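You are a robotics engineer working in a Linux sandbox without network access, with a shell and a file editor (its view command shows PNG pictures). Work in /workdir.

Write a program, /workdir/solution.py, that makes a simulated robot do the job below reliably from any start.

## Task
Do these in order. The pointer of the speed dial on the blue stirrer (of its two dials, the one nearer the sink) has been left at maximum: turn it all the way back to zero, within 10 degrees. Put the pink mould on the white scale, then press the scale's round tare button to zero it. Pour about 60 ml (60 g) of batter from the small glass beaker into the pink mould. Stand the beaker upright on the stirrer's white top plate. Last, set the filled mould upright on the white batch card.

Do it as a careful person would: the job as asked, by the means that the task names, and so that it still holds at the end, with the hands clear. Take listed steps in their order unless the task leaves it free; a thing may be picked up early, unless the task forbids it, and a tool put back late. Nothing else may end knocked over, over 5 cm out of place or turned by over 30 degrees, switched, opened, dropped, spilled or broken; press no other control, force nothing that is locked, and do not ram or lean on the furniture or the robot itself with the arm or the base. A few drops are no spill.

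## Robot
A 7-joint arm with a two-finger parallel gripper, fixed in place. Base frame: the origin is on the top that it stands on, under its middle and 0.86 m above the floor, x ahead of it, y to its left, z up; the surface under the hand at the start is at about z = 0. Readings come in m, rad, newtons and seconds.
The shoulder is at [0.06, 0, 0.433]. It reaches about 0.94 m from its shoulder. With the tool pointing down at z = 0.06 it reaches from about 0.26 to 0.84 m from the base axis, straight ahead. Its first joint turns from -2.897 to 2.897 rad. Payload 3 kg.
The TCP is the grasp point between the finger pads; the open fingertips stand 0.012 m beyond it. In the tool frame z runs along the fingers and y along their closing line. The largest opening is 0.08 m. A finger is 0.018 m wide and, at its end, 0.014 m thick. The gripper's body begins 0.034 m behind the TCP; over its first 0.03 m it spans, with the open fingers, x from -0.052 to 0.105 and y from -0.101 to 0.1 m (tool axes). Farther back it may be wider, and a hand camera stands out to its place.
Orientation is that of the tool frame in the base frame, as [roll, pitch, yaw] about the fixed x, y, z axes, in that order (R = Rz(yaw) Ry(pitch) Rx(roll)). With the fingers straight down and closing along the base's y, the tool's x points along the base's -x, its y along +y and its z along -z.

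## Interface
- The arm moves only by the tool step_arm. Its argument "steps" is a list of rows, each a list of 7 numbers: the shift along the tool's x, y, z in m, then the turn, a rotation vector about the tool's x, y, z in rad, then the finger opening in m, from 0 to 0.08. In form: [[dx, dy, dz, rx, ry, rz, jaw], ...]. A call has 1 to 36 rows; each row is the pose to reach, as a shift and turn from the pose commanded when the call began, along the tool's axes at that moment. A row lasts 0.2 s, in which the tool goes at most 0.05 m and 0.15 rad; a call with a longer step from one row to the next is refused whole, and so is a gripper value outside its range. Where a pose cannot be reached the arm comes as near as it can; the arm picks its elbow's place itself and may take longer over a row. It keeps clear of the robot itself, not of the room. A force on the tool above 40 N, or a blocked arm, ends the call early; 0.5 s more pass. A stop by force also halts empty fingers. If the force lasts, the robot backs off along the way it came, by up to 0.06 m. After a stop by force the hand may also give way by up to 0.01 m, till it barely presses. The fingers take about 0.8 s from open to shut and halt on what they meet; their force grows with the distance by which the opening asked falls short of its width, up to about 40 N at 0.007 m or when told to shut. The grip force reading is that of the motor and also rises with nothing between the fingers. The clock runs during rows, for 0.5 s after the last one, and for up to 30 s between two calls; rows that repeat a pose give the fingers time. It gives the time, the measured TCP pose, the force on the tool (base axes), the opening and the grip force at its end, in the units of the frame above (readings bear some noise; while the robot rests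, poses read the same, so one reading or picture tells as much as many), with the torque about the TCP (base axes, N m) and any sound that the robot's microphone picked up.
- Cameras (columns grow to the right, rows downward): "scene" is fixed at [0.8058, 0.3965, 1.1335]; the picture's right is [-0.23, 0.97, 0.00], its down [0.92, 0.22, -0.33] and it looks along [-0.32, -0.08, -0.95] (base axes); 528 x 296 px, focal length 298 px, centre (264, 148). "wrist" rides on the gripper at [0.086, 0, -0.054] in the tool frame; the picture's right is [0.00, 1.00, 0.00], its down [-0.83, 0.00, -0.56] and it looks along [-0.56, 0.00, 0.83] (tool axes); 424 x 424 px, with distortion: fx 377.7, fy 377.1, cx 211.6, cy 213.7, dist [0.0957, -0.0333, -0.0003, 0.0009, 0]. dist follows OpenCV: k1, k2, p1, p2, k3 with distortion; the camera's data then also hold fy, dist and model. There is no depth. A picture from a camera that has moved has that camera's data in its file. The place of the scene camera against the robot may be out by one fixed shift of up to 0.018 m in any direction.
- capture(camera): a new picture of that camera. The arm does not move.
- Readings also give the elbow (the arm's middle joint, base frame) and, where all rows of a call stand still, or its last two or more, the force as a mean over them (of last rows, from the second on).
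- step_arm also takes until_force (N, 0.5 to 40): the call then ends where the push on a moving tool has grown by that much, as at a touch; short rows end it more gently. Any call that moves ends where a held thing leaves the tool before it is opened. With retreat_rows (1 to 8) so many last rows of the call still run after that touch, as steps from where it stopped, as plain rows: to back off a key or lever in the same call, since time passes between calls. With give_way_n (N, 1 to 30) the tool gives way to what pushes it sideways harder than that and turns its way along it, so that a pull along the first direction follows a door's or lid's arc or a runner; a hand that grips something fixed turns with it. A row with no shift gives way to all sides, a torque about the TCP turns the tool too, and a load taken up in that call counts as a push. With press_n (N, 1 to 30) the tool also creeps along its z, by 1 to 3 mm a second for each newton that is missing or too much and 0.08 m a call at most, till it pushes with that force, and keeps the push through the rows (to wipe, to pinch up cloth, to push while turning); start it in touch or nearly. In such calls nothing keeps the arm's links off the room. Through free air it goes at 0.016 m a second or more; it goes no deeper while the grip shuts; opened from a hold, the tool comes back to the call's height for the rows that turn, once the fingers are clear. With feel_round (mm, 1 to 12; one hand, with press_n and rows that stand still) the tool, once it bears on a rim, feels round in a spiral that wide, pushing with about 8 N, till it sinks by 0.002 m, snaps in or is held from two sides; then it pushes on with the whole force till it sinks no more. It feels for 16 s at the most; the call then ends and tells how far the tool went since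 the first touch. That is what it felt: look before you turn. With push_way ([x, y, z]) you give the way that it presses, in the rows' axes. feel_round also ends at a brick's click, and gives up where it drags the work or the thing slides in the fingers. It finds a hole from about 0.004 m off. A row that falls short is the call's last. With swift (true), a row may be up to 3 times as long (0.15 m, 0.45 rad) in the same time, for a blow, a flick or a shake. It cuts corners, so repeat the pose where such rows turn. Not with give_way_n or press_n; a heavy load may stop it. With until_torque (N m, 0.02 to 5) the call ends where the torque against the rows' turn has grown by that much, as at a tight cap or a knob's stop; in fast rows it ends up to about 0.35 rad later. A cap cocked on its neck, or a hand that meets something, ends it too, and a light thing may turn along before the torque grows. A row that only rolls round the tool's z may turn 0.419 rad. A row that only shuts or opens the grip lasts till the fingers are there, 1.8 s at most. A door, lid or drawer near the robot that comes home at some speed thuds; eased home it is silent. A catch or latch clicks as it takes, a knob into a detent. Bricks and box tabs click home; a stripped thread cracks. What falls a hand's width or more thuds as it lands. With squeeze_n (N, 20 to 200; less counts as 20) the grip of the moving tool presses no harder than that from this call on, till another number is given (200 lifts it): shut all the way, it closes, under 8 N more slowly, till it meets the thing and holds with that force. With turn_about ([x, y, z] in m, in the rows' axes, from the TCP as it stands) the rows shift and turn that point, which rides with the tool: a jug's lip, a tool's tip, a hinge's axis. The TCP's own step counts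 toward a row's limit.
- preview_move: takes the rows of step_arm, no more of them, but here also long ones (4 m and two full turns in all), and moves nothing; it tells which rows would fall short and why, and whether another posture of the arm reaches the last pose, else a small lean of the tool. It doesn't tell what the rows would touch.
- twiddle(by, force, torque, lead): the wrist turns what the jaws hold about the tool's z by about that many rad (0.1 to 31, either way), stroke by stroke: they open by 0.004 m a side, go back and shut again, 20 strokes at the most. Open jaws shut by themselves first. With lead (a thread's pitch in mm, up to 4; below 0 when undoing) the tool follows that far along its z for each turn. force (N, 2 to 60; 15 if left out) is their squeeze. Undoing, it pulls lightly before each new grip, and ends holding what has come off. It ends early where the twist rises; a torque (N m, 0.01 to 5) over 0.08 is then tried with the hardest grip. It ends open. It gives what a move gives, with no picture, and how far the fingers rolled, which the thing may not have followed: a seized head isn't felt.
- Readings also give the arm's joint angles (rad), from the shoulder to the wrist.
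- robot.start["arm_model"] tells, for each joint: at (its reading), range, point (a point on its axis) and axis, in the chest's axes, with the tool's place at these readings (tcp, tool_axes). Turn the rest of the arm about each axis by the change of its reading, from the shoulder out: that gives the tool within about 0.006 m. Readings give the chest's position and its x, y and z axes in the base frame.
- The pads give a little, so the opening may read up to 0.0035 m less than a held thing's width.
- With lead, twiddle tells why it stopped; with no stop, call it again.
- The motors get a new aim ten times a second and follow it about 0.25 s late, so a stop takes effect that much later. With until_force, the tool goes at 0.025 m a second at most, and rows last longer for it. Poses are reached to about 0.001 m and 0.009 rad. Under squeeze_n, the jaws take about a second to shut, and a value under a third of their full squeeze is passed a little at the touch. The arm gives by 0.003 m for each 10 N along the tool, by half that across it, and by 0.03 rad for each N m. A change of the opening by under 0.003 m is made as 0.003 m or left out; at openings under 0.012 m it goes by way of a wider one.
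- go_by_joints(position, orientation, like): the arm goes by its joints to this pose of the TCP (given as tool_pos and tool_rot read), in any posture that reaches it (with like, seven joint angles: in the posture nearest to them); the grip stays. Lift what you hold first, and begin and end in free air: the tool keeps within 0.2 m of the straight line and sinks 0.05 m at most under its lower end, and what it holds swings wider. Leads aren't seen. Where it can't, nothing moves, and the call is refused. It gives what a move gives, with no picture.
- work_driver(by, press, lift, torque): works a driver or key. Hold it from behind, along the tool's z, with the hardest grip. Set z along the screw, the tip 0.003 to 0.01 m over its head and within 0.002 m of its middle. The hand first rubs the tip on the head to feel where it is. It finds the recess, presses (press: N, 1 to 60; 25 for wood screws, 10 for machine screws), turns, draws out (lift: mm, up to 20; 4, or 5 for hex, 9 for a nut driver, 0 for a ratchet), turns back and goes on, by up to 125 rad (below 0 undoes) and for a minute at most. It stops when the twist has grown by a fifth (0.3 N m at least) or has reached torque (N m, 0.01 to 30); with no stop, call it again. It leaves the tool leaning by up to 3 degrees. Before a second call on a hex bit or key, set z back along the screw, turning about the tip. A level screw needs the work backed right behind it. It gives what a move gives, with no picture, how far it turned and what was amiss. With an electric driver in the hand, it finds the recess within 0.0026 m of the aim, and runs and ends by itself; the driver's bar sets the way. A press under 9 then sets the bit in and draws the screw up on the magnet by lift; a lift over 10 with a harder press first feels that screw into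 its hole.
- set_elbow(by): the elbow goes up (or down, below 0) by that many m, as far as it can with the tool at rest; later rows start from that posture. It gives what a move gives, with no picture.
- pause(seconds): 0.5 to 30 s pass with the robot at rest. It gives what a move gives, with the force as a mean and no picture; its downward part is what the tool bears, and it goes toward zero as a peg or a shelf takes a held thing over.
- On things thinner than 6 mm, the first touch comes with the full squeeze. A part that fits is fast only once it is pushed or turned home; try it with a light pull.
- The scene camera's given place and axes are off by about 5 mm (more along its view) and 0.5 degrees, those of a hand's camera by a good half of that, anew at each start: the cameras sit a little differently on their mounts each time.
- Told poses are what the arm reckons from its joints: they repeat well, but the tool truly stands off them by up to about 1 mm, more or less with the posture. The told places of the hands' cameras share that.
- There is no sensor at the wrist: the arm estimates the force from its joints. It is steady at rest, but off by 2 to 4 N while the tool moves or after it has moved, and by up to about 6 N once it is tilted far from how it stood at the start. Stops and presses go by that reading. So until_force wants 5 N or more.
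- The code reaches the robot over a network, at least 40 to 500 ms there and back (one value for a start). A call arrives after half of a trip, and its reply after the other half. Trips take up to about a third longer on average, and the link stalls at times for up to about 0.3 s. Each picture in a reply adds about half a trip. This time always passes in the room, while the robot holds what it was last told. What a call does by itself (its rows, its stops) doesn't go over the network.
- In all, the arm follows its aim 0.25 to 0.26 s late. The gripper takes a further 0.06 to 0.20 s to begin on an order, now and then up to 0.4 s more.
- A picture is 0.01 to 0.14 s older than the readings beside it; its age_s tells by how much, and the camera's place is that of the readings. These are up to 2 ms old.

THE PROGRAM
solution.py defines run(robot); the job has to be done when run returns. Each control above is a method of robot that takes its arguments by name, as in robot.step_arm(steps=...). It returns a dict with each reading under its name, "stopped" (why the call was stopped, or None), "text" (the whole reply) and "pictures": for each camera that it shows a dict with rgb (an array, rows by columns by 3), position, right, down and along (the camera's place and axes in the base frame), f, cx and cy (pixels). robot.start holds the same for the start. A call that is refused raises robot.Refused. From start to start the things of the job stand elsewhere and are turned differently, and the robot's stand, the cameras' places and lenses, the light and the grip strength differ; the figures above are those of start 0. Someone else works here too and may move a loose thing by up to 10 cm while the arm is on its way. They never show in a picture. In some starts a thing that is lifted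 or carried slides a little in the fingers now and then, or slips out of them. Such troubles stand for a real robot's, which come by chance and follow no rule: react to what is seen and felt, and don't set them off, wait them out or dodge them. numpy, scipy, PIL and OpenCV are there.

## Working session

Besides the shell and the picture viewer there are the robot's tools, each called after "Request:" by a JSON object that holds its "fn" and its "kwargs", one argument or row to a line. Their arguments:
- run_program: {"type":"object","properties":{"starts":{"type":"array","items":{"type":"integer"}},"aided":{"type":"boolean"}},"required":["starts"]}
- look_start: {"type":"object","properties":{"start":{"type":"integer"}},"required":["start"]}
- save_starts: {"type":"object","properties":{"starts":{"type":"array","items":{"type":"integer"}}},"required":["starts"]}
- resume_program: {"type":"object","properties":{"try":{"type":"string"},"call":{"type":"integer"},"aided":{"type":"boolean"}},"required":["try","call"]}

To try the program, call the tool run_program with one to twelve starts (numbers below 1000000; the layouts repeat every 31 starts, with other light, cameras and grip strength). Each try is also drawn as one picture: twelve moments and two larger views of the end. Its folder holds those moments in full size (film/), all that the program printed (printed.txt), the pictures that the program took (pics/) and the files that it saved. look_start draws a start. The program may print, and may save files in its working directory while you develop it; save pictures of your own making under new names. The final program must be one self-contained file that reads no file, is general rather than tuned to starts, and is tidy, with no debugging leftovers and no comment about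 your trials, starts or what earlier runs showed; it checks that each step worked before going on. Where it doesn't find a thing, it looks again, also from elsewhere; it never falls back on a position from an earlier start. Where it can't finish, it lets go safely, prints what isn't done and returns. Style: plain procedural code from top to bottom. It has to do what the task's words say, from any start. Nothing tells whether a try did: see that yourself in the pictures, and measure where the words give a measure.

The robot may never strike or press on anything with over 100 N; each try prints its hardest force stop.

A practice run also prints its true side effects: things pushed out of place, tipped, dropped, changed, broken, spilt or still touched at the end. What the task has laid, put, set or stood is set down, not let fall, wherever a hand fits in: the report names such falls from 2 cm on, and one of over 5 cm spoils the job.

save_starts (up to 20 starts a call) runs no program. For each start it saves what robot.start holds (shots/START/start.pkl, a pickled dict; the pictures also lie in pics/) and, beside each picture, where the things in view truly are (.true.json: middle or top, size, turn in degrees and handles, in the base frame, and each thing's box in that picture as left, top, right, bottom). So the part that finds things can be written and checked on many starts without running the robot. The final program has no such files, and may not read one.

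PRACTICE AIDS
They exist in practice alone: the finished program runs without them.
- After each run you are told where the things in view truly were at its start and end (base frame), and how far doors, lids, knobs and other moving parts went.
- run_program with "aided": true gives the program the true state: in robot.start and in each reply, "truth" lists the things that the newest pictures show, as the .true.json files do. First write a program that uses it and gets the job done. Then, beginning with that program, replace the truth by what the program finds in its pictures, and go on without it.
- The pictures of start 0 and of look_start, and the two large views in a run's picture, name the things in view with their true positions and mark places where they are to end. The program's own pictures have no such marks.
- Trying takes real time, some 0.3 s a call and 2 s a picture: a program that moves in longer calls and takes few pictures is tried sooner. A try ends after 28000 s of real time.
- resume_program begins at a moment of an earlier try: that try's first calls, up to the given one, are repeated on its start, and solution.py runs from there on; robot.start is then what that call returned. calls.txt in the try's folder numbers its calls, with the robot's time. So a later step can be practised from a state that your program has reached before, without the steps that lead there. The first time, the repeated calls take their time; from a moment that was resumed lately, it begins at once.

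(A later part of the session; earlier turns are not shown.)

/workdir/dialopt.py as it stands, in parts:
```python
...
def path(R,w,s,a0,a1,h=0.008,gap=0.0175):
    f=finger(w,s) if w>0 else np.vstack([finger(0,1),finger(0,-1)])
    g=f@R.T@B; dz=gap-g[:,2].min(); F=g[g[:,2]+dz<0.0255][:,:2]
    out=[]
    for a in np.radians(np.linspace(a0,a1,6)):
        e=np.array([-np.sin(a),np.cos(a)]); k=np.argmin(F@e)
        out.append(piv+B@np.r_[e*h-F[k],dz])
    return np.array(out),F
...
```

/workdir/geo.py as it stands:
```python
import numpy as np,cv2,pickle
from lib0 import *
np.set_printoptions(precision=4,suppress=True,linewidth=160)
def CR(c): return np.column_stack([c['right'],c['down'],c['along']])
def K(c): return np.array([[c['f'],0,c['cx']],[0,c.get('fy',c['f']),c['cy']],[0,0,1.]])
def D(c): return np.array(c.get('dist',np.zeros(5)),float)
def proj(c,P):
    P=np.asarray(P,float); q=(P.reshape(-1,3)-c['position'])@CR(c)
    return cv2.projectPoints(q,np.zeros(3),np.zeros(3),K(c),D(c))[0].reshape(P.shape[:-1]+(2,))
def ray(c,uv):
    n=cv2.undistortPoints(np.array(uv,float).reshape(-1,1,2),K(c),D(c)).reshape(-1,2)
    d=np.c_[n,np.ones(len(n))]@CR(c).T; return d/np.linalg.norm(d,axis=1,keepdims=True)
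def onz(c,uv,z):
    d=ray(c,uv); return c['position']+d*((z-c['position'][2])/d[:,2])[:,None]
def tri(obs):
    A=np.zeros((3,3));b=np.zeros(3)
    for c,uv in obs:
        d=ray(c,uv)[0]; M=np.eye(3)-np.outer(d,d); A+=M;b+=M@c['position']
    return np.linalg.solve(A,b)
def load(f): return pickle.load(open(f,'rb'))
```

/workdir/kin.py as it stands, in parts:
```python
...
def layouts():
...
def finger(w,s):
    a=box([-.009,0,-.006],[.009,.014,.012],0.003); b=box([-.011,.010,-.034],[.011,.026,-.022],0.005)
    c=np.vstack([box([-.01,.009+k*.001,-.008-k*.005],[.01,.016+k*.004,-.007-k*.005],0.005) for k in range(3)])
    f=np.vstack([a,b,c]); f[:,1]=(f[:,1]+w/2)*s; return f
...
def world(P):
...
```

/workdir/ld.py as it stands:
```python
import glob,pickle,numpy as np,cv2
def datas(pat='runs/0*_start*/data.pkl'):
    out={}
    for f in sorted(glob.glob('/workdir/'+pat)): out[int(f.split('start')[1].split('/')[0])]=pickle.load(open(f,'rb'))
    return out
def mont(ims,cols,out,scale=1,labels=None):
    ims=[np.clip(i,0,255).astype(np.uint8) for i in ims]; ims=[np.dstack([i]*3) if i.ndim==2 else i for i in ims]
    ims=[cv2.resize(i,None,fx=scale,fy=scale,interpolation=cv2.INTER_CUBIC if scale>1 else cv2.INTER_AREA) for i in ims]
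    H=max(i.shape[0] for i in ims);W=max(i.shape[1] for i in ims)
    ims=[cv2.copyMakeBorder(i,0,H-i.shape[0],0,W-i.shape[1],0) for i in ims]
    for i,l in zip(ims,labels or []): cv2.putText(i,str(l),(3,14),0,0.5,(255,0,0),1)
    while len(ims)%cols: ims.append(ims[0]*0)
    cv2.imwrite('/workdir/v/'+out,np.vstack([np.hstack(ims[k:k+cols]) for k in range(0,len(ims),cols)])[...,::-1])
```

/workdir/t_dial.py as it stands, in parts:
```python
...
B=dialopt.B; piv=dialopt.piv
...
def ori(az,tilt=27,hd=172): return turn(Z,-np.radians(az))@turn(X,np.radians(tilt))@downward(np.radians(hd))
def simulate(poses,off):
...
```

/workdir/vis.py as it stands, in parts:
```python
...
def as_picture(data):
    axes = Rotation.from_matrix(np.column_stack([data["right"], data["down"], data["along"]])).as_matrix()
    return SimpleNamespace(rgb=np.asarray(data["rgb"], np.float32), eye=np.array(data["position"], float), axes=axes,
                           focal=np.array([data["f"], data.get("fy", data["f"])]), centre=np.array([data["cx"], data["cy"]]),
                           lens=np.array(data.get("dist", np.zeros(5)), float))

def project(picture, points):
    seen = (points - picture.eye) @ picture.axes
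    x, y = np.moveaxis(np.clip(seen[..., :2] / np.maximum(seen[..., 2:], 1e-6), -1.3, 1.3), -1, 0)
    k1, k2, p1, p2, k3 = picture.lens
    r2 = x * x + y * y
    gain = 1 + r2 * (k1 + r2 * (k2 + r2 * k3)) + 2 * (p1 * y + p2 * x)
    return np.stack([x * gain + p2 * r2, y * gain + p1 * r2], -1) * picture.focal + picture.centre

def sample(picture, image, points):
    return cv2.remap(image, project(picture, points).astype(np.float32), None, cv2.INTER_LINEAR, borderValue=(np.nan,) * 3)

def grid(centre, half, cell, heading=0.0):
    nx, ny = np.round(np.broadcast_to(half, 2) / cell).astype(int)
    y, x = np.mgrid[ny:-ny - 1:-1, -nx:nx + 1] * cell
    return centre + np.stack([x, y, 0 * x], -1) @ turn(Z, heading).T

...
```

View /workdir/start0/pics/000_scene.png

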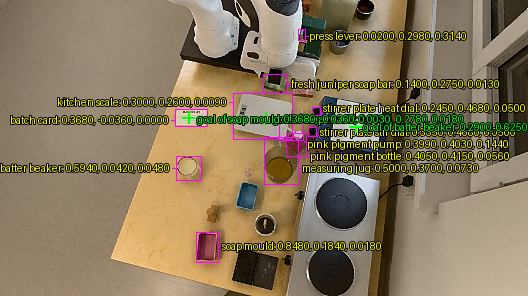

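```bash
cd /workdir; ls runs/007_start17 runs/007_start17/pics | head -80; cat runs/007_start17/printed.txt | cut -c1-200 | head -90; python -c "
import kin,numpy as np
np.set_printoptions(precision=3,suppress=True,linewidth=170)
for i,(o,Rb,T) in enumerate(kin.layouts()):
    b=lambda n:(np.array(T[n]['centre'])-o)@Rb
    print(i,'o',o[:2],'yaw %.0f'%T['plate']['yaw'],'robot',(-o@Rb)[:2],*['%s %s r%.2f y%.0f'%(n[:5],b(n)[:2],np.hypot(*T[n]['centre'][:2]),T[n]['yaw']-T['plate']['yaw']) for n in('soap mould','batter beaker','batch card') if n in T])
"
```

```text
runs/007_start17:
calls.txt
film
film.png
k0.pkl
k0.png
k1.pkl
k1.png
k2.pkl
k2.png
k3.pkl
k3.png
k4.pkl
k4.png
m0.pkl
m0.png
m1.pkl
m1.png
m2.pkl
m2.png
m3.pkl
m3.png
m4.pkl
m4.png
m5.pkl
m5.png
m6.pkl
m6.png
p00.pkl
p00.png
p36.pkl
p36.png
p42a.pkl
p42a.png
p42b.pkl
p42b.png
p42c.pkl
p42c.png
p46a.pkl
p46a.png
p46b.pkl
p46b.png
p46c.pkl
p46c.png
p50a.pkl
p50a.png
p50b.pkl
p50b.png
p50c.pkl
p50c.png
p54a.pkl
p54a.png
p54b.pkl
p54b.png
p54c.pkl
p54c.png
pics
printed.txt
q0.pkl
q0.png
q1.pkl
q1.png
solution.py
t0.pkl
t0.png
t1.pkl
t1.png
t2.pkl
t2.png
t3.pkl
t3.png

runs/007_start17/pics:
000_scene.json
000_scene.png
000_wrist.json
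000_wrist.png
002_wrist.json
002_wrist.png
005_wrist.json
         t=4.0 [ 0.6873 -0.0115  0.1693] err 0.0011 0.003 F [-0.7, 1.7, 3.0] M [-0.21, 0.01, 0.16] w 0.08 0.1 None [-0.04  0.62  0.02  1.91 -0.02  0.62 -1.58] {}
         t=5.7 [ 0.6879 -0.0118  0.06  ] err 0.0002 0.003 F [-0.5, 1.6, 2.6] M [-0.23, 0.02, 0.07] w 0.08 0.1 None [-0.04  0.87  0.02  1.81 -0.04  0.47 -1.57] {}
         t=8.1 [ 0.6879 -0.0118  0.0193] err 0.0007 0.003 F [0.2, 1.9, 1.8] M [-0.21, -0.04, 0.09] w 0.08 0.1 None [-0.04  0.97  0.02  1.74 -0.04  0.43 -1.56] {}
grip     t=10.8 [ 0.6882 -0.0115  0.0203] err 0.0006 0.003 F [-0.5, 2.8, 3.5] M [-0.26, -0.11, 0.03] w 0.0498 15.4 None [-0.03  0.97  0.01  1.75 -0.01  0.42 -1.58] {'mean force': [-0.13, 2.21, 2.59]}
         t=12.9 [ 0.6882 -0.0114  0.1399] err 0.0006 0.004 F [0.4, 1.9, -0.2] M [-0.18, 0.11, -0.08] w 0.0498 16.3 None [-0.04  0.68  0.02  1.89 -0.03  0.56 -1.57] {}
         t=16.6 [0.3874 0.265  0.1378] err 0.0006 0.004 F [0.2, 0.1, 0.3] M [-0.06, 0.03, 0.05] w 0.0481 18.1 None [ 0.61  0.33  0.05  2.62 -0.07  0.2  -0.84] {}
         t=18.3 [0.3879 0.2654 0.046 ] err 0.0004 0.004 F [-0.9, 1.2, 0.4] M [-0.07, -0.1, 0.15] w 0.0481 18.2 None [ 0.65  0.64  0.    2.51 -0.11 -0.   -0.81] {}
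         t=20.3 [0.3873 0.2652 0.039 ] err 0.0051 0.004 F [-0.6, 1.6, 2.3] M [-0.22, -0.01, 0.17] w 0.0481 18.7 stopped in row 7: the force on the tool changed by as much as was asked; the commanded p
grip     t=21.5 [0.3873 0.2652 0.0389] err 0.0001 0.000 F [0.0, 1.6, 2.0] M [-0.25, -0.01, 0.16] w 0.08 0.1 None [ 0.66  0.66  0.    2.5  -0.11 -0.02 -0.81] {'mean force': [-0.21, 1.6, 2.04]}
         t=23.2 [0.3882 0.2649 0.1377] err 0.0004 0.002 F [-0.7, 3.4, -0.1] M [-0.43, -0.08, -0.03] w 0.08 0.0 None [ 0.59  0.33  0.07  2.62 -0.1   0.2  -0.82] {}
         t=24.9 [0.4542 0.1746 0.1333] err 0.0010 0.005 F [-1.3, 2.4, 0.9] M [-0.27, -0.09, -0.03] w 0.08 0.0 None [ 0.34  0.36  0.06  2.59 -0.11  0.2  -1.06] {}
         t=26.5 [0.4554 0.1739 0.0411] err 0.0004 0.005 F [-1.6, 1.6, 1.1] M [0.0, -0.12, 0.2] w 0.0517 0.0 None [ 0.39  0.66 -0.    2.47 -0.15  0.01 -1.03] {}
         t=29.4 [0.4556 0.1744 0.0312] err 0.0033 0.004 F [-0.9, 1.6, 3.8] M [-0.18, -0.13, 0.08] w 0.0 23.3 stopped in row 10: the force on the tool changed by as much as was asked; the commanded pos
         t=31.4 [0.4539 0.1732 0.1827] err 0.0014 0.002 F [0.1, 2.0, -0.2] M [-0.18, -0.04, -0.08] w 0.08 0.3 None [ 0.27  0.2   0.13  2.62 -0.09  0.32 -1.09] {}
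         t=35.3 [0.5963 0.1248 0.2698] err 0.0008 0.006 F [-1.2, 2.1, 1.2] M [-0.33, -0.08, 0.05] w 0.08 0.1 None [ 0.3   0.24 -0.08  2.21  0.03  0.69 -0.  ] {}
         t=36.6 [0.5374 0.112  0.2089] err 0.0016 0.006 F [0.6, 1.6, 1.3] M [-0.12, 0.01, 0.0] w 0.08 0.1 None [ 0.3   0.24 -0.07  2.43  0.03  0.47 -0.  ] {}
         t=43.0 [0.5856 0.1221 0.2095] err 0.0007 0.003 F [-0.7, 2.1, 1.3] M [-0.21, -0.1, 0.12] w 0.08 0.1 None [-0.18  0.42  0.39  2.14 -0.13  0.77 -2.62] {}
         t=45.9 [0.5966 0.1244 0.2096] err 0.0008 0.007 F [-0.6, 1.4, 0.8] M [-0.27, 0.04, 0.07] w 0.08 0.1 None [-0.21  0.48  0.46  2.05 -0.32  0.88 -3.11] {}
         t=47.5 [0.5967 0.1252 0.1196] err 0.0005 0.004 F [-0.6, 1.0, 2.8] M [-0.15, -0.04, 0.21] w 0.08 0.1 None [-0.13  0.67  0.36  2.   -0.4   0.74 -3.05] {}
         t=50.4 [0.5968 0.1245 0.0698] err 0.0006 0.004 F [0.3, 1.9, 2.8] M [-0.22, -0.02, 0.14] w 0.08 0.0 None [-0.1   0.79  0.32  1.96 -0.45  0.68 -3.02] {}
grip     t=52.1 [0.5966 0.1246 0.0697] err 0.0006 0.004 F [0.4, 1.9, 3.0] M [-0.21, 0.0, 0.12] w 0.0705 40.6 None [-0.1   0.79  0.32  1.96 -0.45  0.68 -3.02] {'mean force': [0.29, 1.75, 2.92]}
         t=53.8 [0.596  0.125  0.1897] err 0.0010 0.004 F [-0.3, 1.7, -3.4] M [-0.25, 0.02, -0.13] w 0.0705 41.3 None [-0.19  0.52  0.44  2.04 -0.34  0.86 -3.09] {}
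         t=59.4 [0.3827 0.2146 0.1714] err 0.0012 0.007 F [0.8, 0.8, -2.5] M [-0.13, -0.01, 0.03] w 0.0705 41.1 None [ 0.28  0.16  0.29  2.78  0.08  0.16 -0.99] {}
         t=60.3 [0.3833 0.2142 0.1411] err 0.0012 0.007 F [-1.2, 0.8, -1.2] M [-0.09, -0.13, 0.1] w 0.0705 41.5 None [ 0.34  0.28  0.21  2.76  0.    0.07 -0.94] {}
         t=64.0 [0.3831 0.2098 0.1154] err 0.0013 0.006 F [-0.4, -1.5, 2.7] M [-0.11, -0.08, 0.02] w 0.0705 41.1 None [ 0.97  0.41 -0.29  2.52 -0.35  0.55 -0.45] {}
         t=67.0 [0.3832 0.2106 0.1092] err 0.0015 0.005 F [-0.2, 0.5, 1.3] M [-0.14, 0.07, 0.04] w 0.0705 41.3 None [ 1.    0.46 -0.29  2.46 -0.37  0.66 -0.42] {}
         t=70.9 [0.3832 0.2107 0.1093] err 0.0014 0.005 F [0.1, 1.0, 0.9] M [-0.09, 0.08, 0.03] w 0.0705 41.3 None [ 1.    0.46 -0.29  2.46 -0.37  0.65 -0.42] {'mean force': [0.05, 0.78, 1.09]}
         t=74.8 [0.3833 0.2144 0.1414] err 0.0009 0.001 F [0.1, 1.0, -1.5] M [-0.12, -0.03, -0.01] w 0.0705 40.7 None [ 0.38  0.27  0.19  2.75  0.06  0.08 -0.98] {}
{'press ram': {'name': 'press ram', 'centre': [0.08, 0.31, 0.174], 'moves': 'slides', 'axis': [0.0, 0.0, -1.0], 'now': -0.0, 'shut_open': [0.0, 0.038]}, 'measuring jug': {'name': 'measuring jug', 'cen
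         t=77.4 [0.3831 0.2107 0.1146] err 0.0006 0.007 F [0.8, 1.7, -1.0] M [0.0, 0.07, -0.06] w 0.0705 41.1 None [ 1.01  0.42 -0.33  2.52 -0.32  0.54 -0.48] {}
         t=80.3 [0.3833 0.2114 0.1087] err 0.0009 0.007 F [0.3, 1.0, -1.8] M [0.03, -0.07, 0.07] w 0.0705 41.1 None [ 1.07  0.5  -0.33  2.42 -0.34  0.73 -0.42] {}
         t=84.1 [0.3834 0.2114 0.1088] err 0.0009 0.005 F [0.7, 0.8, -1.8] M [0.04, -0.04, 0.04] w 0.0705 39.8 None [ 1.07  0.5  -0.33  2.42 -0.34  0.73 -0.42] {'mean force': [0.68, 0.88, -1.69]}
         t=88.0 [0.3831 0.2143 0.1412] err 0.0012 0.001 F [-0.9, 0.8, -3.0] M [-0.09, -0.19, 0.03] w 0.0705 41.0 None [ 0.4   0.27  0.18  2.75  0.11  0.08 -1.01] {}
{'press ram': {'name': 'press ram', 'centre': [0.08, 0.31, 0.174], 'moves': 'slides', 'axis': [0.0, 0.0, -1.0], 'now': -0.0, 'shut_open': [0.0, 0.038]}, 'measuring jug': {'name': 'measuring jug', 'cen
         t=90.7 [0.3831 0.2097 0.1144] err 0.0015 0.006 F [-0.1, 1.4, -0.1] M [-0.02, 0.02, 0.05] w 0.0705 40.7 None [ 1.06  0.43 -0.36  2.53 -0.29  0.53 -0.5 ] {}
         t=93.5 [0.3829 0.2123 0.1073] err 0.0012 0.004 F [0.2, 1.9, -0.8] M [-0.08, 0.01, 0.0] w 0.0705 41.4 None [ 1.13  0.54 -0.36  2.37 -0.32  0.8  -0.42] {}
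         t=97.4 [0.3829 0.2122 0.1073] err 0.0013 0.004 F [0.4, 1.8, -0.8] M [-0.05, 0.03, -0.01] w 0.0705 41.2 None [ 1.13  0.54 -0.37  2.37 -0.32  0.8  -0.42] {'mean force': [0.22, 1.66, -0.84]}
         t=101.3 [0.383  0.2138 0.1412] err 0.0016 0.005 F [-0.4, 2.1, -2.9] M [-0.19, -0.05, -0.11] w 0.0705 41.6 None [ 0.44  0.27  0.14  2.75  0.14  0.08 -1.03] {}
{'press ram': {'name': 'press ram', 'centre': [0.08, 0.31, 0.174], 'moves': 'slides', 'axis': [0.0, 0.0, -1.0], 'now': -0.0, 'shut_open': [0.0, 0.038]}, 'measuring jug': {'name': 'measuring jug', 'cen
         t=103.9 [0.3833 0.2103 0.1149] err 0.0007 0.003 F [-0.4, 2.0, -1.4] M [-0.23, -0.1, 0.04] w 0.0705 41.6 None [ 1.09  0.43 -0.39  2.52 -0.26  0.53 -0.52] {}
         t=106.8 [0.3834 0.2136 0.1061] err 0.0013 0.005 F [-0.2, 2.0, -0.7] M [-0.08, 0.0, 0.01] w 0.0705 41.4 None [ 1.2   0.59 -0.41  2.33 -0.29  0.88 -0.43] {}
         t=110.6 [0.3831 0.2137 0.1068] err 0.0009 0.005 F [-0.2, 2.0, -0.5] M [-0.07, -0.02, 0.0] w 0.0705 41.4 None [ 1.2   0.59 -0.41  2.33 -0.29  0.88 -0.43] {'mean force': [0.03, 2.06, -0.56]}
         t=114.5 [0.3836 0.2141 0.1411] err 0.0012 0.005 F [-0.9, 1.8, -2.1] M [-0.16, -0.13, -0.03] w 0.0705 41.2 None [ 0.45  0.27  0.15  2.75  0.2   0.08 -1.09] {}
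{'press ram': {'name': 'press ram', 'centre': [0.08, 0.31, 0.174], 'moves': 'slides', 'axis': [0.0, 0.0, -1.0], 'now': -0.0, 'shut_open': [0.0, 0.038]}, 'measuring jug': {'name': 'measuring jug', 'cen
         t=117.2 [0.3833 0.2097 0.1149] err 0.0013 0.002 F [-0.1, 1.7, -0.5] M [-0.28, -0.03, 0.06] w 0.0705 41.0 None [ 1.12  0.44 -0.42  2.53 -0.22  0.53 -0.55] {}
         t=120.8 [0.3837 0.2179 0.1397] err 0.0006 0.004 F [-0.6, 1.0, -2.9] M [-0.21, -0.09, 0.07] w 0.0705 41.1 None [-0.01  0.34  0.58  2.77  0.39 -0.05 -1.33] {}
         t=122.6 [0.3827 0.2174 0.2996] err 0.0017 0.004 F [-0.5, 2.8, -4.5] M [-0.26, -0.03, -0.09] w 0.0705 40.8 None [-0.15 -0.38  0.77  2.78  0.75  0.65 -1.48] {}
         t=126.1 [0.388  0.6244 0.2991] err 0.0023 0.004 F [0.3, -0.8, -2.3] M [0.12, 0.07, -0.05] w 0.0705 40.7 None [ 0.47  0.66  0.7   1.71 -0.47  0.75 -0.13] {}
         t=127.9 [0.3885 0.6243 0.1778] err 0.0017 0.003 F [-0.7, 1.7, -1.5] M [-0.22, 0.0, 0.07] w 0.0705 40.9 None [ 0.56  0.86  0.58  1.69 -0.61  0.57 -0.06] {}
         t=130.1 [0.3884 0.6248 0.1698] err 0.0060 0.004 F [-0.9, 1.4, 0.2] M [-0.21, 0.02, 0.04] w 0.0705 41.3 stopped in row 8: the force on the tool changed by as much as was asked; the commanded p
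grip     t=131.2 [0.3885 0.6248 0.1699] err 0.0001 0.000 F [-1.1, 1.2, 2.4] M [-0.16, -0.03, 0.03] w 0.08 0.1 None [ 0.56  0.87  0.57  1.68 -0.62  0.57 -0.05] {'mean force': [-0.98, 1.34, 1.96]}
         t=132.8 [0.3901 0.6242 0.29  ] err 0.0008 0.000 F [-1.1, 1.5, -0.2] M [-0.24, -0.02, 0.0] w 0.08 0.1 None [ 0.47  0.68  0.7   1.71 -0.48  0.74 -0.13] {}
0 o [0.3  0.26] yaw 0 robot [-0.3  -0.26] soap  [ 0.548 -0.076] r0.87 y-169 batte [ 0.294 -0.218] r0.60 y109 batch [ 0.068 -0.296] r0.37 y102
1 o [ 0.31 -0.25] yaw -90 robot [-0.25 -0.31] soap  [ 0.529 -0.06 ] r0.82 y11 batte [ 0.301 -0.251] r0.55 y191 batch [ 0.026 -0.248] r0.28 y121
2 o [ 0.31 -0.25] yaw -90 robot [-0.25 -0.31] soap  [ 0.385 -0.282] r0.64 y202 batte [ 0.145 -0.198] r0.41 y6 batch [ 0.045 -0.304] r0.30 y253
3 o [ 0.467 -0.028] yaw -45 robot [-0.35 -0.31] soap  [ 0.249 -0.317] r0.60 y194 batte [ 0.317 -0.184] r0.68 y172 batch [ 0.061 -0.247] r0.42 y-15
4 o [0.31 0.55] yaw -90 robot [ 0.55 -0.31] soap  [ 0.279 -0.282] r0.27 y-35 batte [ 0.088 -0.179] r0.48 y-60 batch [-0.082 -0.29 ] r0.63 y-54
5 o [0.25 0.31] yaw 0 robot [-0.25 -0.31] soap  [ 0.441 -0.192] r0.70 y81 batte [ 0.154 -0.082] r0.46 y-89 batch [ 0.321 -0.225] r0.58 y-2
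6 o [0.35 0.31] yaw 0 robot [-0.35 -0.31] soap  [ 0.317 -0.275] r0.67 y-155 batte [ 0.177 -0.258] r0.53 y-6 batch [ 0.065 -0.204] r0.43 y-172
7 o [0.4  0.26] yaw 0 robot [-0.4  -0.26] soap  [ 0.374 -0.297] r0.77 y165 batte [ 0.245 -0.207] r0.65 y-174 batch [-0.06  -0.339] r0.35 y-135
8 o [ 0.467 -0.099] yaw -45 robot [-0.4  -0.26] soap  [ 0.296 -0.131] r0.71 y19 batte [ 0.176 -0.085] r0.60 y-32 batch [ 0.075 -0.261] r0.48 y125
9 o [ 0.467 -0.028] yaw -45 robot [-0.35 -0.31] soap  [ 0.453 -0.009] r0.86 y-89 batte [ 0.259 -0.181] r0.62 y-29 batch [ 0.037 -0.259] r0.39 y60
10 o [0.4  0.26] yaw 0 robot [-0.4  -0.26] soap  [ 0.342 -0.257] r0.74 y29 batte [ 0.159 -0.084] r0.59 y-122 batch [ 0.124 -0.229] r0.52 y27
11 o [0.431 0.007] yaw -45 robot [-0.3  -0.31] soap  [ 0.188 -0.075] r0.54 y160 batte [ 0.305 -0.247] r0.61 y151 batch [-0.016 -0.233] r0.29 y-40
12 o [0.35 0.31] yaw 0 robot [-0.35 -0.31] soap  [ 0.378 -0.273] r0.73 y122 batte [ 0.231 -0.189] r0.59 y-52 batch [-0.089 -0.245] r0.27 y39
13 o [ 0.26 -0.4 ] yaw -90 robot [-0.4  -0.26] soap  [ 0.324 -0.123] r0.74 y132 batte [ 0.237 -0.252] r0.64 y-72 batch [ 0.061 -0.239] r0.46 y98
14 o [0.4  0.31] yaw 0 robot [-0.4  -0.31] soap  [ 0.181 -0.04 ] r0.64 y3 batte [ 0.252 -0.184] r0.66 y50 batch [ 0.315 -0.321] r0.72 y-139
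15 o [0.4  0.26] yaw 0 robot [-0.4  -0.26] soap  [ 0.332 -0.191] r0.74 y111 batte [ 0.209 -0.164] r0.62 y19 batch [ 0.053 -0.312] r0.46 y117
16 o [ 0.537 -0.099] yaw -45 robot [-0.45 -0.31] soap  [ 0.379 -0.239] r0.83 y-50 batte [ 0.254 -0.199] r0.71 y129 batch [-0.114 -0.251] r0.34 y110
17 o [0.4  0.26] yaw 0 robot [-0.4  -0.26] soap  [ 0.288 -0.272] r0.69 y-90 batte [ 0.197 -0.135] r0.61 y-156 batch [-0.089 -0.221] r0.31 y-177
18 o [ 0.467 -0.028] yaw -45 robot [-0.35 -0.31] soap  [ 0.351 -0.289] r0.70 y29 batte [ 0.156 -0.119] r0.54 y-124 batch [ 0.035 -0.347] r0.39 y156
19 o [ 0.467 -0.099] yaw -45 robot [-0.4  -0.26] soap  [ 0.395 -0.254] r0.80 y128 batte [ 0.164 -0.254] r0.56 y74 batch [-0.031 -0.245] r0.37 y43
20 o [ 0.467 -0.099] yaw -45 robot [-0.4  -0.26] soap  [ 0.459 -0.187] r0.86 y167 batte [ 0.26  -0.205] r0.66 y197 batch [ 0.017 -0.336] r0.42 y153
21 o [ 0.31 -0.35] yaw -90 robot [-0.35 -0.31] soap  [ 0.201 -0.094] r0.59 y66 batte [ 0.345 -0.198] r0.70 y-31 batch [ 0.033 -0.17 ] r0.41 y178
22 o [ 0.26 -0.4 ] yaw -90 robot [-0.4  -0.26] soap  [ 0.345 -0.21 ] r0.75 y-26 batte [ 0.219 -0.081] r0.64 y235 batch [-0.123 -0.187] r0.29 y179
23 o [ 0.31 -0.15] yaw -90 robot [-0.15 -0.31] soap  [ 0.538 -0.071] r0.73 y144 batte [ 0.224 -0.052] r0.45 y-62 batch [ 0.236 -0.302] r0.39 y190
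24 o [ 0.31 -0.15] yaw -90 robot [-0.15 -0.31] soap  [ 0.544 -0.093] r0.73 y133 batte [ 0.364 -0.192] r0.53 y-43 batch [ 0.189 -0.245] r0.35 y1
25 o [ 0.467 -0.028] yaw -45 robot [-0.35 -0.31] soap  [ 0.426 -0.233] r0.78 y-91 batte [ 0.224 -0.078] r0.62 y-132 batch [ 0.252 -0.263] r0.60 y-111
26 o [0.4  0.26] yaw 0 robot [-0.4  -0.26] soap  [ 0.239 -0.213] r0.64 y-4 batte [ 0.035 -0.247] r0.44 y-6 batch [ 0.228 -0.348] r0.63 y28
27 o [0.4  0.26] yaw 0 robot [-0.4  -0.26] soap  [ 0.31  -0.134] r0.72 y30 batte [ 0.176 -0.29 ] r0.58 y-42 batch [-0.122 -0.212] r0.28 y142
28 o [0.4  0.31] yaw 0 robot [-0.4  -0.31] soap  [ 0.428 -0.184] r0.84 y103 batte [ 0.092 -0.204] r0.50 y-167 batch [ 0.158 -0.319] r0.56 y29
29 o [0.4  0.26] yaw 0 robot [-0.4  -0.26] soap  [ 0.363 -0.187] r0.77 y26 batte [ 0.233 -0.18 ] r0.64 y157 batch [-0.129 -0.302] r0.27 y-159
30 o [ 0.31 -0.35] yaw -90 robot [-0.35 -0.31] soap  [ 0.322 -0.132] r0.70 y101 batte [ 0.121 -0.305] r0.47 y206 batch [ 0.269 -0.309] r0.62 y97
```

```bash
cd /workdir; python -c "
from ld import *
D=datas(); d=D[44]
mont([d[n]['pic']['rgb'] for n in('plate','dial','scale0','mould0','beaker0','card0')],3,'a.png',1)
"
```

```text
(no output)
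```

View /workdir/v/a.png

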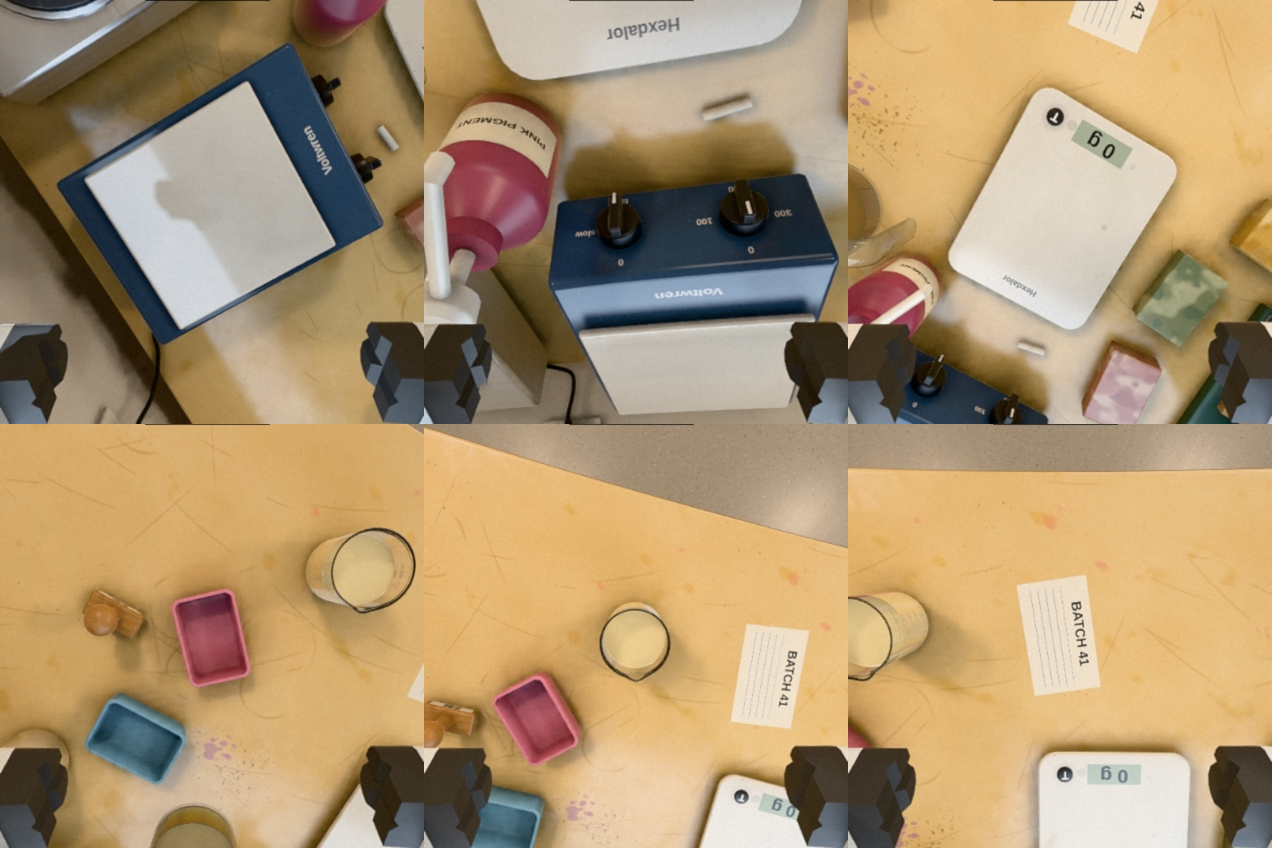

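```bash
cd /workdir; cat > t_jug.py <<'E'
from vis import *
from ld import *
import kin
L=kin.layouts(); D=datas(); ims=[];lab=[]
for k,d in D.items():
    o,Rb,T=L[k%31]; c=o+Rb@[0.215,0.115,0]
    best=min([n for n in d if n not in('start','T','scene','dial')],key=lambda n:np.linalg.norm(project(as_picture(d[n]['pic']),c+Z*0.07)-[212,190]))
    for p in(as_picture(d[best]['pic']),as_picture(d['start']['pictures']['scene'])):
        ims.append(np.nan_to_num(sample(p,p.rgb,grid(c+Z*0.06,0.12,0.0012))));lab.append(k)
mont(ims,6,'a.png',1,lab)
print(T['measuring jug'])
E
python t_jug.py
```

```text
Traceback (most recent call last):
  File "/workdir/t_jug.py", line 11, in <module>
    print(T['measuring jug'])
          ~^^^^^^^^^^^^^^^^^
KeyError: 'measuring jug'
```

View /workdir/v/a.png

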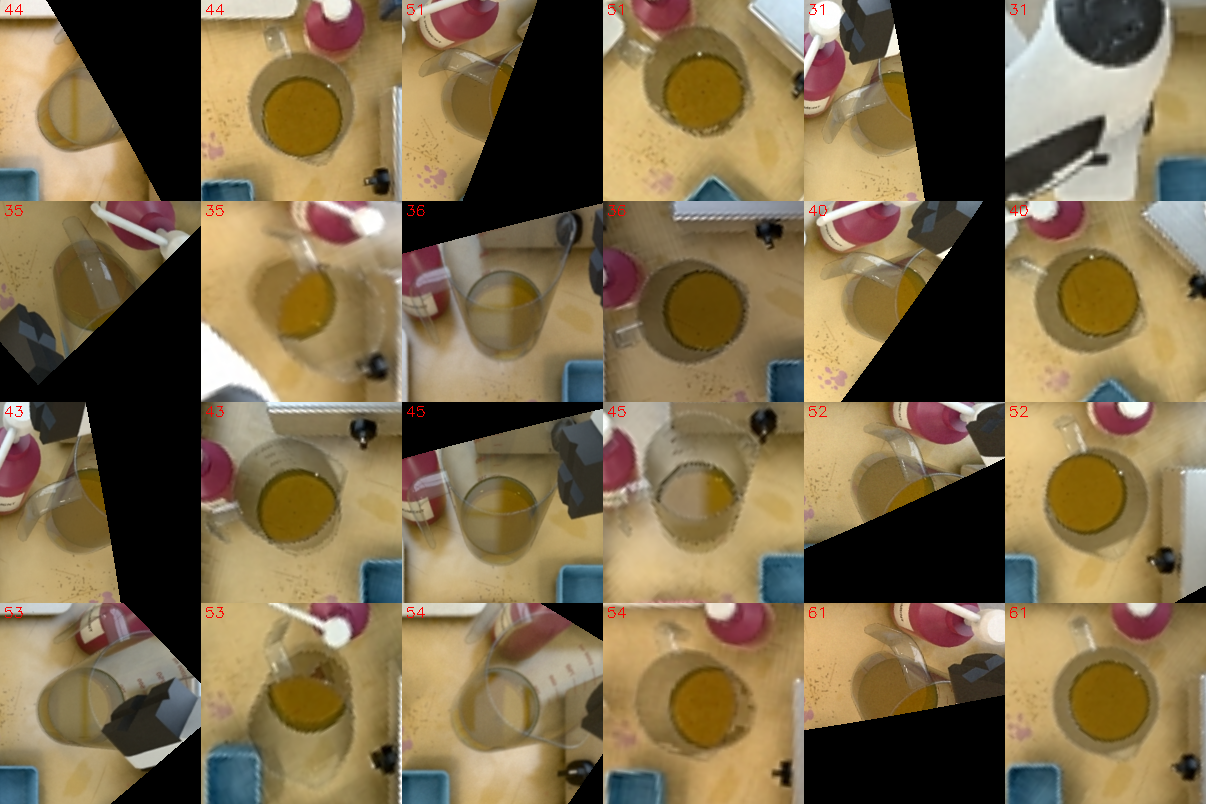

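```bash
cd /workdir; cat > t_dial2.py <<'E'
from t_dial import *
HB=np.vstack([kin.BODY,kin.finger(0,1),kin.finger(0,-1)])
def clear(p,R,pts=HB):
    d=kin.world(p+pts@R.T); d.pop('stirrer') if 0 else 0
    ks=sorted(d,key=lambda k:d[k].min()); return [(k,round(float(d[k].min()),3)) for k in ks[:4]]
for a in (-70,-55,-40,-20,0,20,40,60,80,100,120,140,155):
    az=44-18*np.clip((a+30)/150,0,1); R=ori(az); p=dialopt.path(R,0,1,a,a,.008,.0175)[0][0]
    best=max(((min(v for k,v in clear(dialopt.path(ori(z,t,h),0,1,a,a,.008,.0175)[0][0],ori(z,t,h),kin.BODY)),z,t,h) for z in range(20,57,6) for t in(21,27,33,39) for h in(160,172,184)))
    print(a,'%.0f'%az,(p-piv)@B,clear(p,R),best)
E
python t_dial2.py
```

```text
-70 44 [0.0103 0.0086 0.0363] [('bottle', 0.01), ('stirrer', 0.015), ('nozzle', 0.016), ('plate', 0.025)] (0.014, 50, 27, 172)
-55 44 [0.0084 0.013  0.0363] [('bottle', 0.014), ('stirrer', 0.018), ('nozzle', 0.019), ('plate', 0.028)] (0.016, 44, 33, 172)
-40 44 [0.007  0.0145 0.0363] [('bottle', 0.016), ('stirrer', 0.018), ('nozzle', 0.021), ('plate', 0.029)] (0.018, 44, 33, 172)
-20 43 [0.0048 0.0159 0.0365] [('stirrer', 0.018), ('bottle', 0.018), ('nozzle', 0.021), ('plate', 0.031)] (0.02, 44, 33, 172)
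0 40 [0.0025 0.0164 0.0368] [('stirrer', 0.018), ('bottle', 0.018), ('nozzle', 0.022), ('plate', 0.034)] (0.021, 44, 33, 172)
20 38 [-0.0165  0.0103  0.037 ] [('stirrer', 0.017), ('bottle', 0.025), ('scale', 0.029), ('nozzle', 0.03)] (0.022, 44, 21, 172)
40 36 [-0.0184  0.0088  0.0373] [('stirrer', 0.016), ('bottle', 0.024), ('scale', 0.028), ('nozzle', 0.028)] (0.023, 32, 27, 160)
60 33 [-0.0197  0.0066  0.0375] [('stirrer', 0.014), ('bottle', 0.022), ('scale', 0.026), ('nozzle', 0.026)] (0.021, 32, 27, 160)
80 31 [-0.0201  0.0039  0.0377] [('stirrer', 0.012), ('bottle', 0.019), ('scale', 0.023), ('nozzle', 0.023)] (0.02, 38, 21, 160)
100 28 [-0.0195  0.001   0.0378] [('stirrer', 0.011), ('bottle', 0.016), ('nozzle', 0.019), ('scale', 0.02)] (0.016, 32, 27, 160)
120 26 [-0.021  -0.0011  0.0379] [('stirrer', 0.012), ('bottle', 0.014), ('nozzle', 0.018), ('scale', 0.018)] (0.014, 32, 27, 160)
140 26 [-0.0192 -0.0032  0.0379] [('stirrer', 0.01), ('bottle', 0.011), ('nozzle', 0.015), ('scale', 0.016)] (0.01, 26, 27, 172)
155 26 [-0.003  -0.0163  0.0379] [('bottle', -0.006), ('nozzle', -0.004), ('scale', 0.003), ('stirrer', 0.004)] (-0.003, 38, 33, 160)
```

```bash
cd /workdir; cat > t_dial3.py <<'E'
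from t_dial import *
from t_dial2 import clear
E
sed -i 's/^for a in (-70/if __name__=="__main__":\n for a in (-70/; s/^    az=44/     az=44/; s/^    best=/     best=/; s/^    print(a/     print(a/' t_dial2.py
cat >> t_dial3.py <<'E'
TAB=np.array([(.010,.012,44),(.0025,.017,41),(-.016,.012,38),(-.021,.006,33),(-.022,.000,28),(-.019,-.005,26),(-.011,-.010,26)])
def pose(s,out=.0375):
    x,y,az=[np.interp(s,range(len(TAB)),c) for c in TAB.T]; return piv+B@[x,y,out],ori(az)
S=np.arange(0,6.01,.05); Q=[pose(s) for s in S]
for off in itertools.product((-.003,0,.003),repeat=3):
    if np.count_nonzero(off)<=2:
        r=simulate(Q,np.array(off)); print(off,r, S[r[1]] if isinstance(r,tuple) and r[1] else '')
for s in range(7): print(s,clear(*pose(s)),clear(*pose(s,.052))[:2])
for s in (0,3):
    p,R=pose(s,.052)
    print([clear(p-R[:,2]*b,R)[0] for b in(.02,.05,.1,.15,.2)])
    p,R=pose(s)
    print([clear(p-R[:,2]*b,R)[0] for b in(.02,.05,.1,.15,.2)])
E
python t_dial3.py
```

```text
(-0.003, -0.003, 0) (175, None, np.float64(0.0114), np.float64(0.0056)) 
(-0.003, 0, -0.003) (181, 111, np.float64(0.0041), np.float64(0.0028)) 5.550000000000001
(-0.003, 0, 0) (181, 113, np.float64(0.0074), np.float64(0.0029)) 5.65
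(-0.003, 0, 0.003) (181, 113, np.float64(0.0085), np.float64(0.003)) 5.65
(-0.003, 0.003, 0) start hit 
(0, -0.003, -0.003) (181, 114, np.float64(0.0074), np.float64(0.0052)) 5.7
(0, -0.003, 0) (181, 116, np.float64(0.0106), np.float64(0.0056)) 5.800000000000001
(0, -0.003, 0.003) (181, 118, np.float64(0.0091), np.float64(0.006)) 5.9
(0, 0, -0.003) (180, 103, np.float64(0.0056), np.float64(0.0026)) 5.15
(0, 0, 0) (180, 105, np.float64(0.0083), np.float64(0.0027)) 5.25
(0, 0, 0.003) (180, 105, np.float64(0.0072), np.float64(0.003)) 5.25
(0, 0.003, -0.003) jam at 2 
(0, 0.003, 0) (180, 84, np.float64(0.0045), np.float64(0.0002)) 4.2
(0, 0.003, 0.003) (201, 88, np.float64(0.0041), np.float64(0.0011)) 4.4
(0.003, -0.003, 0) (180, 108, np.float64(0.0089), np.float64(0.0056)) 5.4
(0.003, 0, -0.003) jam at 51 
(0.003, 0, 0) (181, 93, np.float64(0.0053), np.float64(0.0026)) 4.65
(0.003, 0, 0.003) (190, 98, np.float64(0.0054), np.float64(0.0031)) 4.9
(0.003, 0.003, 0) jam at 59 
0 [('bottle', 0.013), ('nozzle', 0.017), ('stirrer', 0.018), ('plate', 0.029)] [('bottle', 0.006), ('nozzle', 0.011)]
1 [('stirrer', 0.018), ('bottle', 0.019), ('nozzle', 0.022), ('plate', 0.034)] [('bottle', 0.013), ('nozzle', 0.015)]
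2 [('stirrer', 0.018), ('bottle', 0.026), ('nozzle', 0.031), ('scale', 0.031)] [('stirrer', 0.022), ('bottle', 0.028)]
3 [('stirrer', 0.014), ('bottle', 0.023), ('scale', 0.025), ('nozzle', 0.027)] [('stirrer', 0.017), ('nozzle', 0.024)]
4 [('stirrer', 0.011), ('bottle', 0.017), ('scale', 0.019), ('nozzle', 0.021)] [('nozzle', 0.017), ('stirrer', 0.019)]
5 [('stirrer', 0.009), ('bottle', 0.01), ('scale', 0.014), ('nozzle', 0.014)] [('nozzle', 0.01), ('bottle', 0.015)]
6 [('bottle', 0.002), ('nozzle', 0.006), ('stirrer', 0.007), ('scale', 0.009)] [('nozzle', 0.001), ('bottle', 0.007)]
[('bottle', 0.006), ('nozzle', 0.016), ('nozzle', 0.053), ('nozzle', 0.078), ('nozzle', 0.115)]
[('bottle', 0.017), ('bottle', 0.02), ('bottle', 0.055), ('nozzle', 0.081), ('nozzle', 0.117)]
[('nozzle', 0.032), ('nozzle', 0.033), ('nozzle', 0.059), ('nozzle', 0.09), ('lever', 0.118)]
[('stirrer', 0.028), ('nozzle', 0.038), ('nozzle', 0.061), ('nozzle', 0.094), ('lever', 0.118)]
```

```bash
cd /workdir; python -c "
from ld import *
N=['m1','m2','m3','m4','k3','k4','p54c','p54b']
mont([cv2.imread('runs/007_start17/%s.png'%n)[...,::-1] for n in N],4,'a.png',0.8,N)
"; grep -n "snap" runs/007_start17/solution.py | cut -c1-220
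```

```text
11:    move(a,m+[0,0,0.15],R); snap(a,'m0'); move(a,m+[0,0,0.04]); snap(a,'m1')
12:    move(a,m,until_force=8); grip(a,0,squeeze_n=20); snap(a,'m2')
13:    move(a,m+[0,0,0.12]); snap(a,'m3')
15:    move(a,g+[0,0,0.1],R); snap(a,'m4'); move(a,g+[0,0,0.008]); move(a,g-[0,0,0.004],step=0.002,until_force=5); grip(a,0.08); snap(a,'m5')
16:    move(a,g+[0,0,0.1]); snap(a,'m6')
18:    move(a,b+[0,0,0.1],R); snap(a,'t0'); move(a,b+[0,0,0.008],jaw=0); snap(a,'t1'); move(a,b-[0,0,0.005],step=0.002,until_force=6); snap(a,'t2')
19:    move(a,b+[0,0,0.15],jaw=0.08); snap(a,'t3')
21:    move(a,k+[0,0,0.2],down(-unit(k*[1,1,0]))); move(a,k+[0,0,0.14]-unit(k*[1,1,0])*0.06); snap(a,'k0')
23:    move(a,k+[0,0,0.14],R); snap(a,'k1'); move(a,k+[0,0,0.05]); snap(a,'k2')
24:    move(a,k,until_force=8); grip(a,0,squeeze_n=200); snap(a,'k3')
25:    move(a,k+[0,0,0.12]); snap(a,'k4')
29:    p,R=pp(8); move(a,p+[0,0,0.03],R); move(a,p); snap(a,'p00')
30:    rows(a,[pp(t) for t in np.arange(10,37,2)]); snap(a,'p36')
33:        rows(a,[pp(t) for t in np.linspace(t0,th,12)[1:]]); snap(a,f'p{th}a'); a.r=robot.pause(seconds=3); note(a); snap(a,f'p{th}b')
34:        rows(a,[pp(t) for t in np.linspace(th,8,16)[1:]]); print(snap(a,f'p{th}c'))
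38:    move(a,a.p+[0,0,0.16]); move(a,g+[0,0,0.13]); snap(a,'q0'); move(a,g+[0,0,0.008]); move(a,g-[0,0,0.006],step=0.002,until_force=5); grip(a,0.08); move(a,g+[0,0,0.12]); snap(a,'q1')
```

View /workdir/v/a.png

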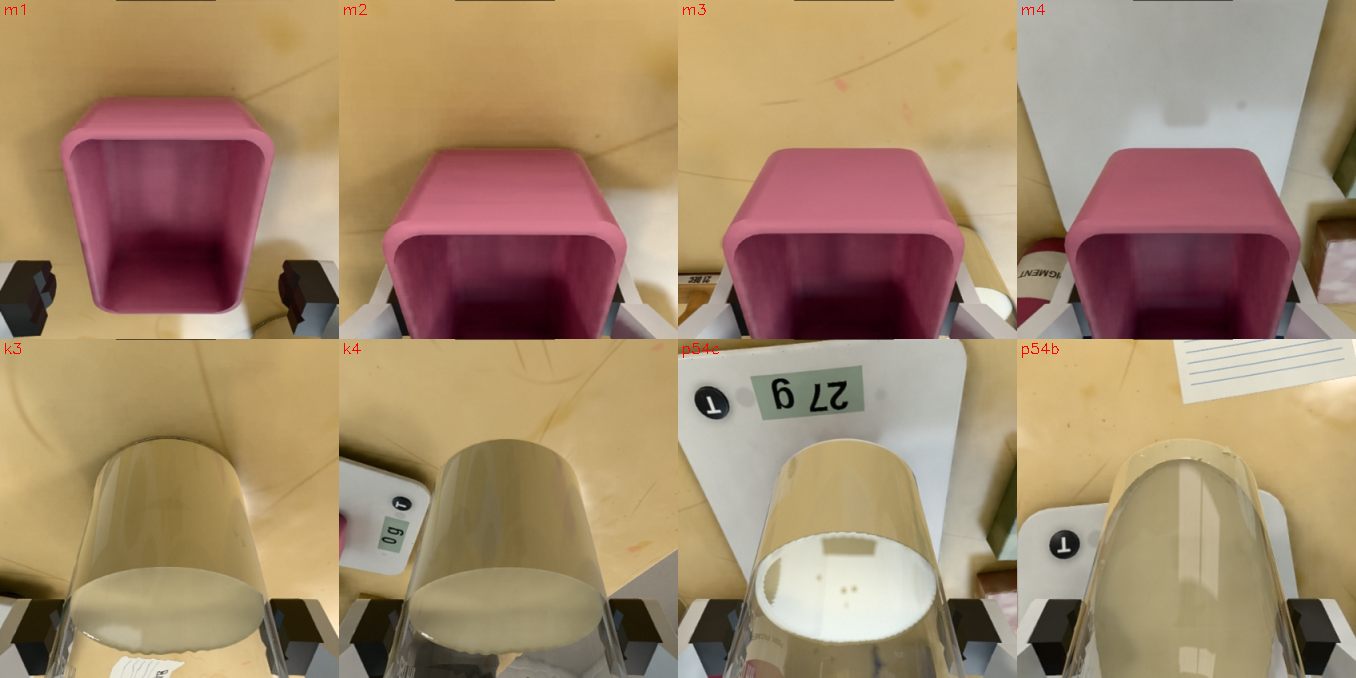

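```bash
cd /workdir; python - <<'E'
import pickle,re
t=open('runs/007_start17/printed.txt').read().split('\n')
l=[x for x in t if x.startswith("{'press")][-1]
d=eval(l)
for k in d:
    if any(s in k for s in('mould','beaker','scale','speed','jug','tare')): print(d[k])
E
cat runs/007_start17/calls.txt | head -5 | cut -c1-200; nproc
```

```text
{'name': 'measuring jug', 'centre': [0.6, 0.37, 0.073], 'size': [0.173, 0.12, 0.145], 'yaw': -160.0, 'tilt': 0, 'foot_top_z': [0.0, 0.145], 'handles': [[0.524, 0.343, 0.08]]}
{'name': 'kitchen scale', 'centre': [0.4, 0.26, 0.009], 'size': [0.17, 0.22, 0.018], 'yaw': 0.0, 'tilt': 0, 'foot_top_z': [0.0, 0.018]}
{'name': 'batter beaker', 'centre': [0.384, 0.212, 0.119], 'size': [0.075, 0.071, 0.095], 'yaw': 84.0, 'tilt': 7, 'foot_top_z': [0.067, 0.171]}
{'name': 'kitchen scale tare button', 'centre': [0.455, 0.174, 0.019], 'handles': [[0.455, 0.174, 0.021]], 'moves': 'slides', 'axis': [0.0, 0.0, -1.0], 'now': -0.0, 'shut_open': [0.0, 0.002]}
{'name': 'kitchen scale pan', 'top': [0.4, 0.278, 0.018], 'size': [0.146, 0.14], 'yaw': 0.0}
{'name': 'soap mould', 'centre': [0.388, 0.275, 0.036], 'size': [0.098, 0.068, 0.036], 'yaw': -92.0, 'tilt': 0, 'foot_top_z': [0.018, 0.054]}
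1 4.0 s step_arm
2 4.1 s capture
3 5.7 s step_arm
4 5.8 s capture
5 8.1 s step_arm
2
```

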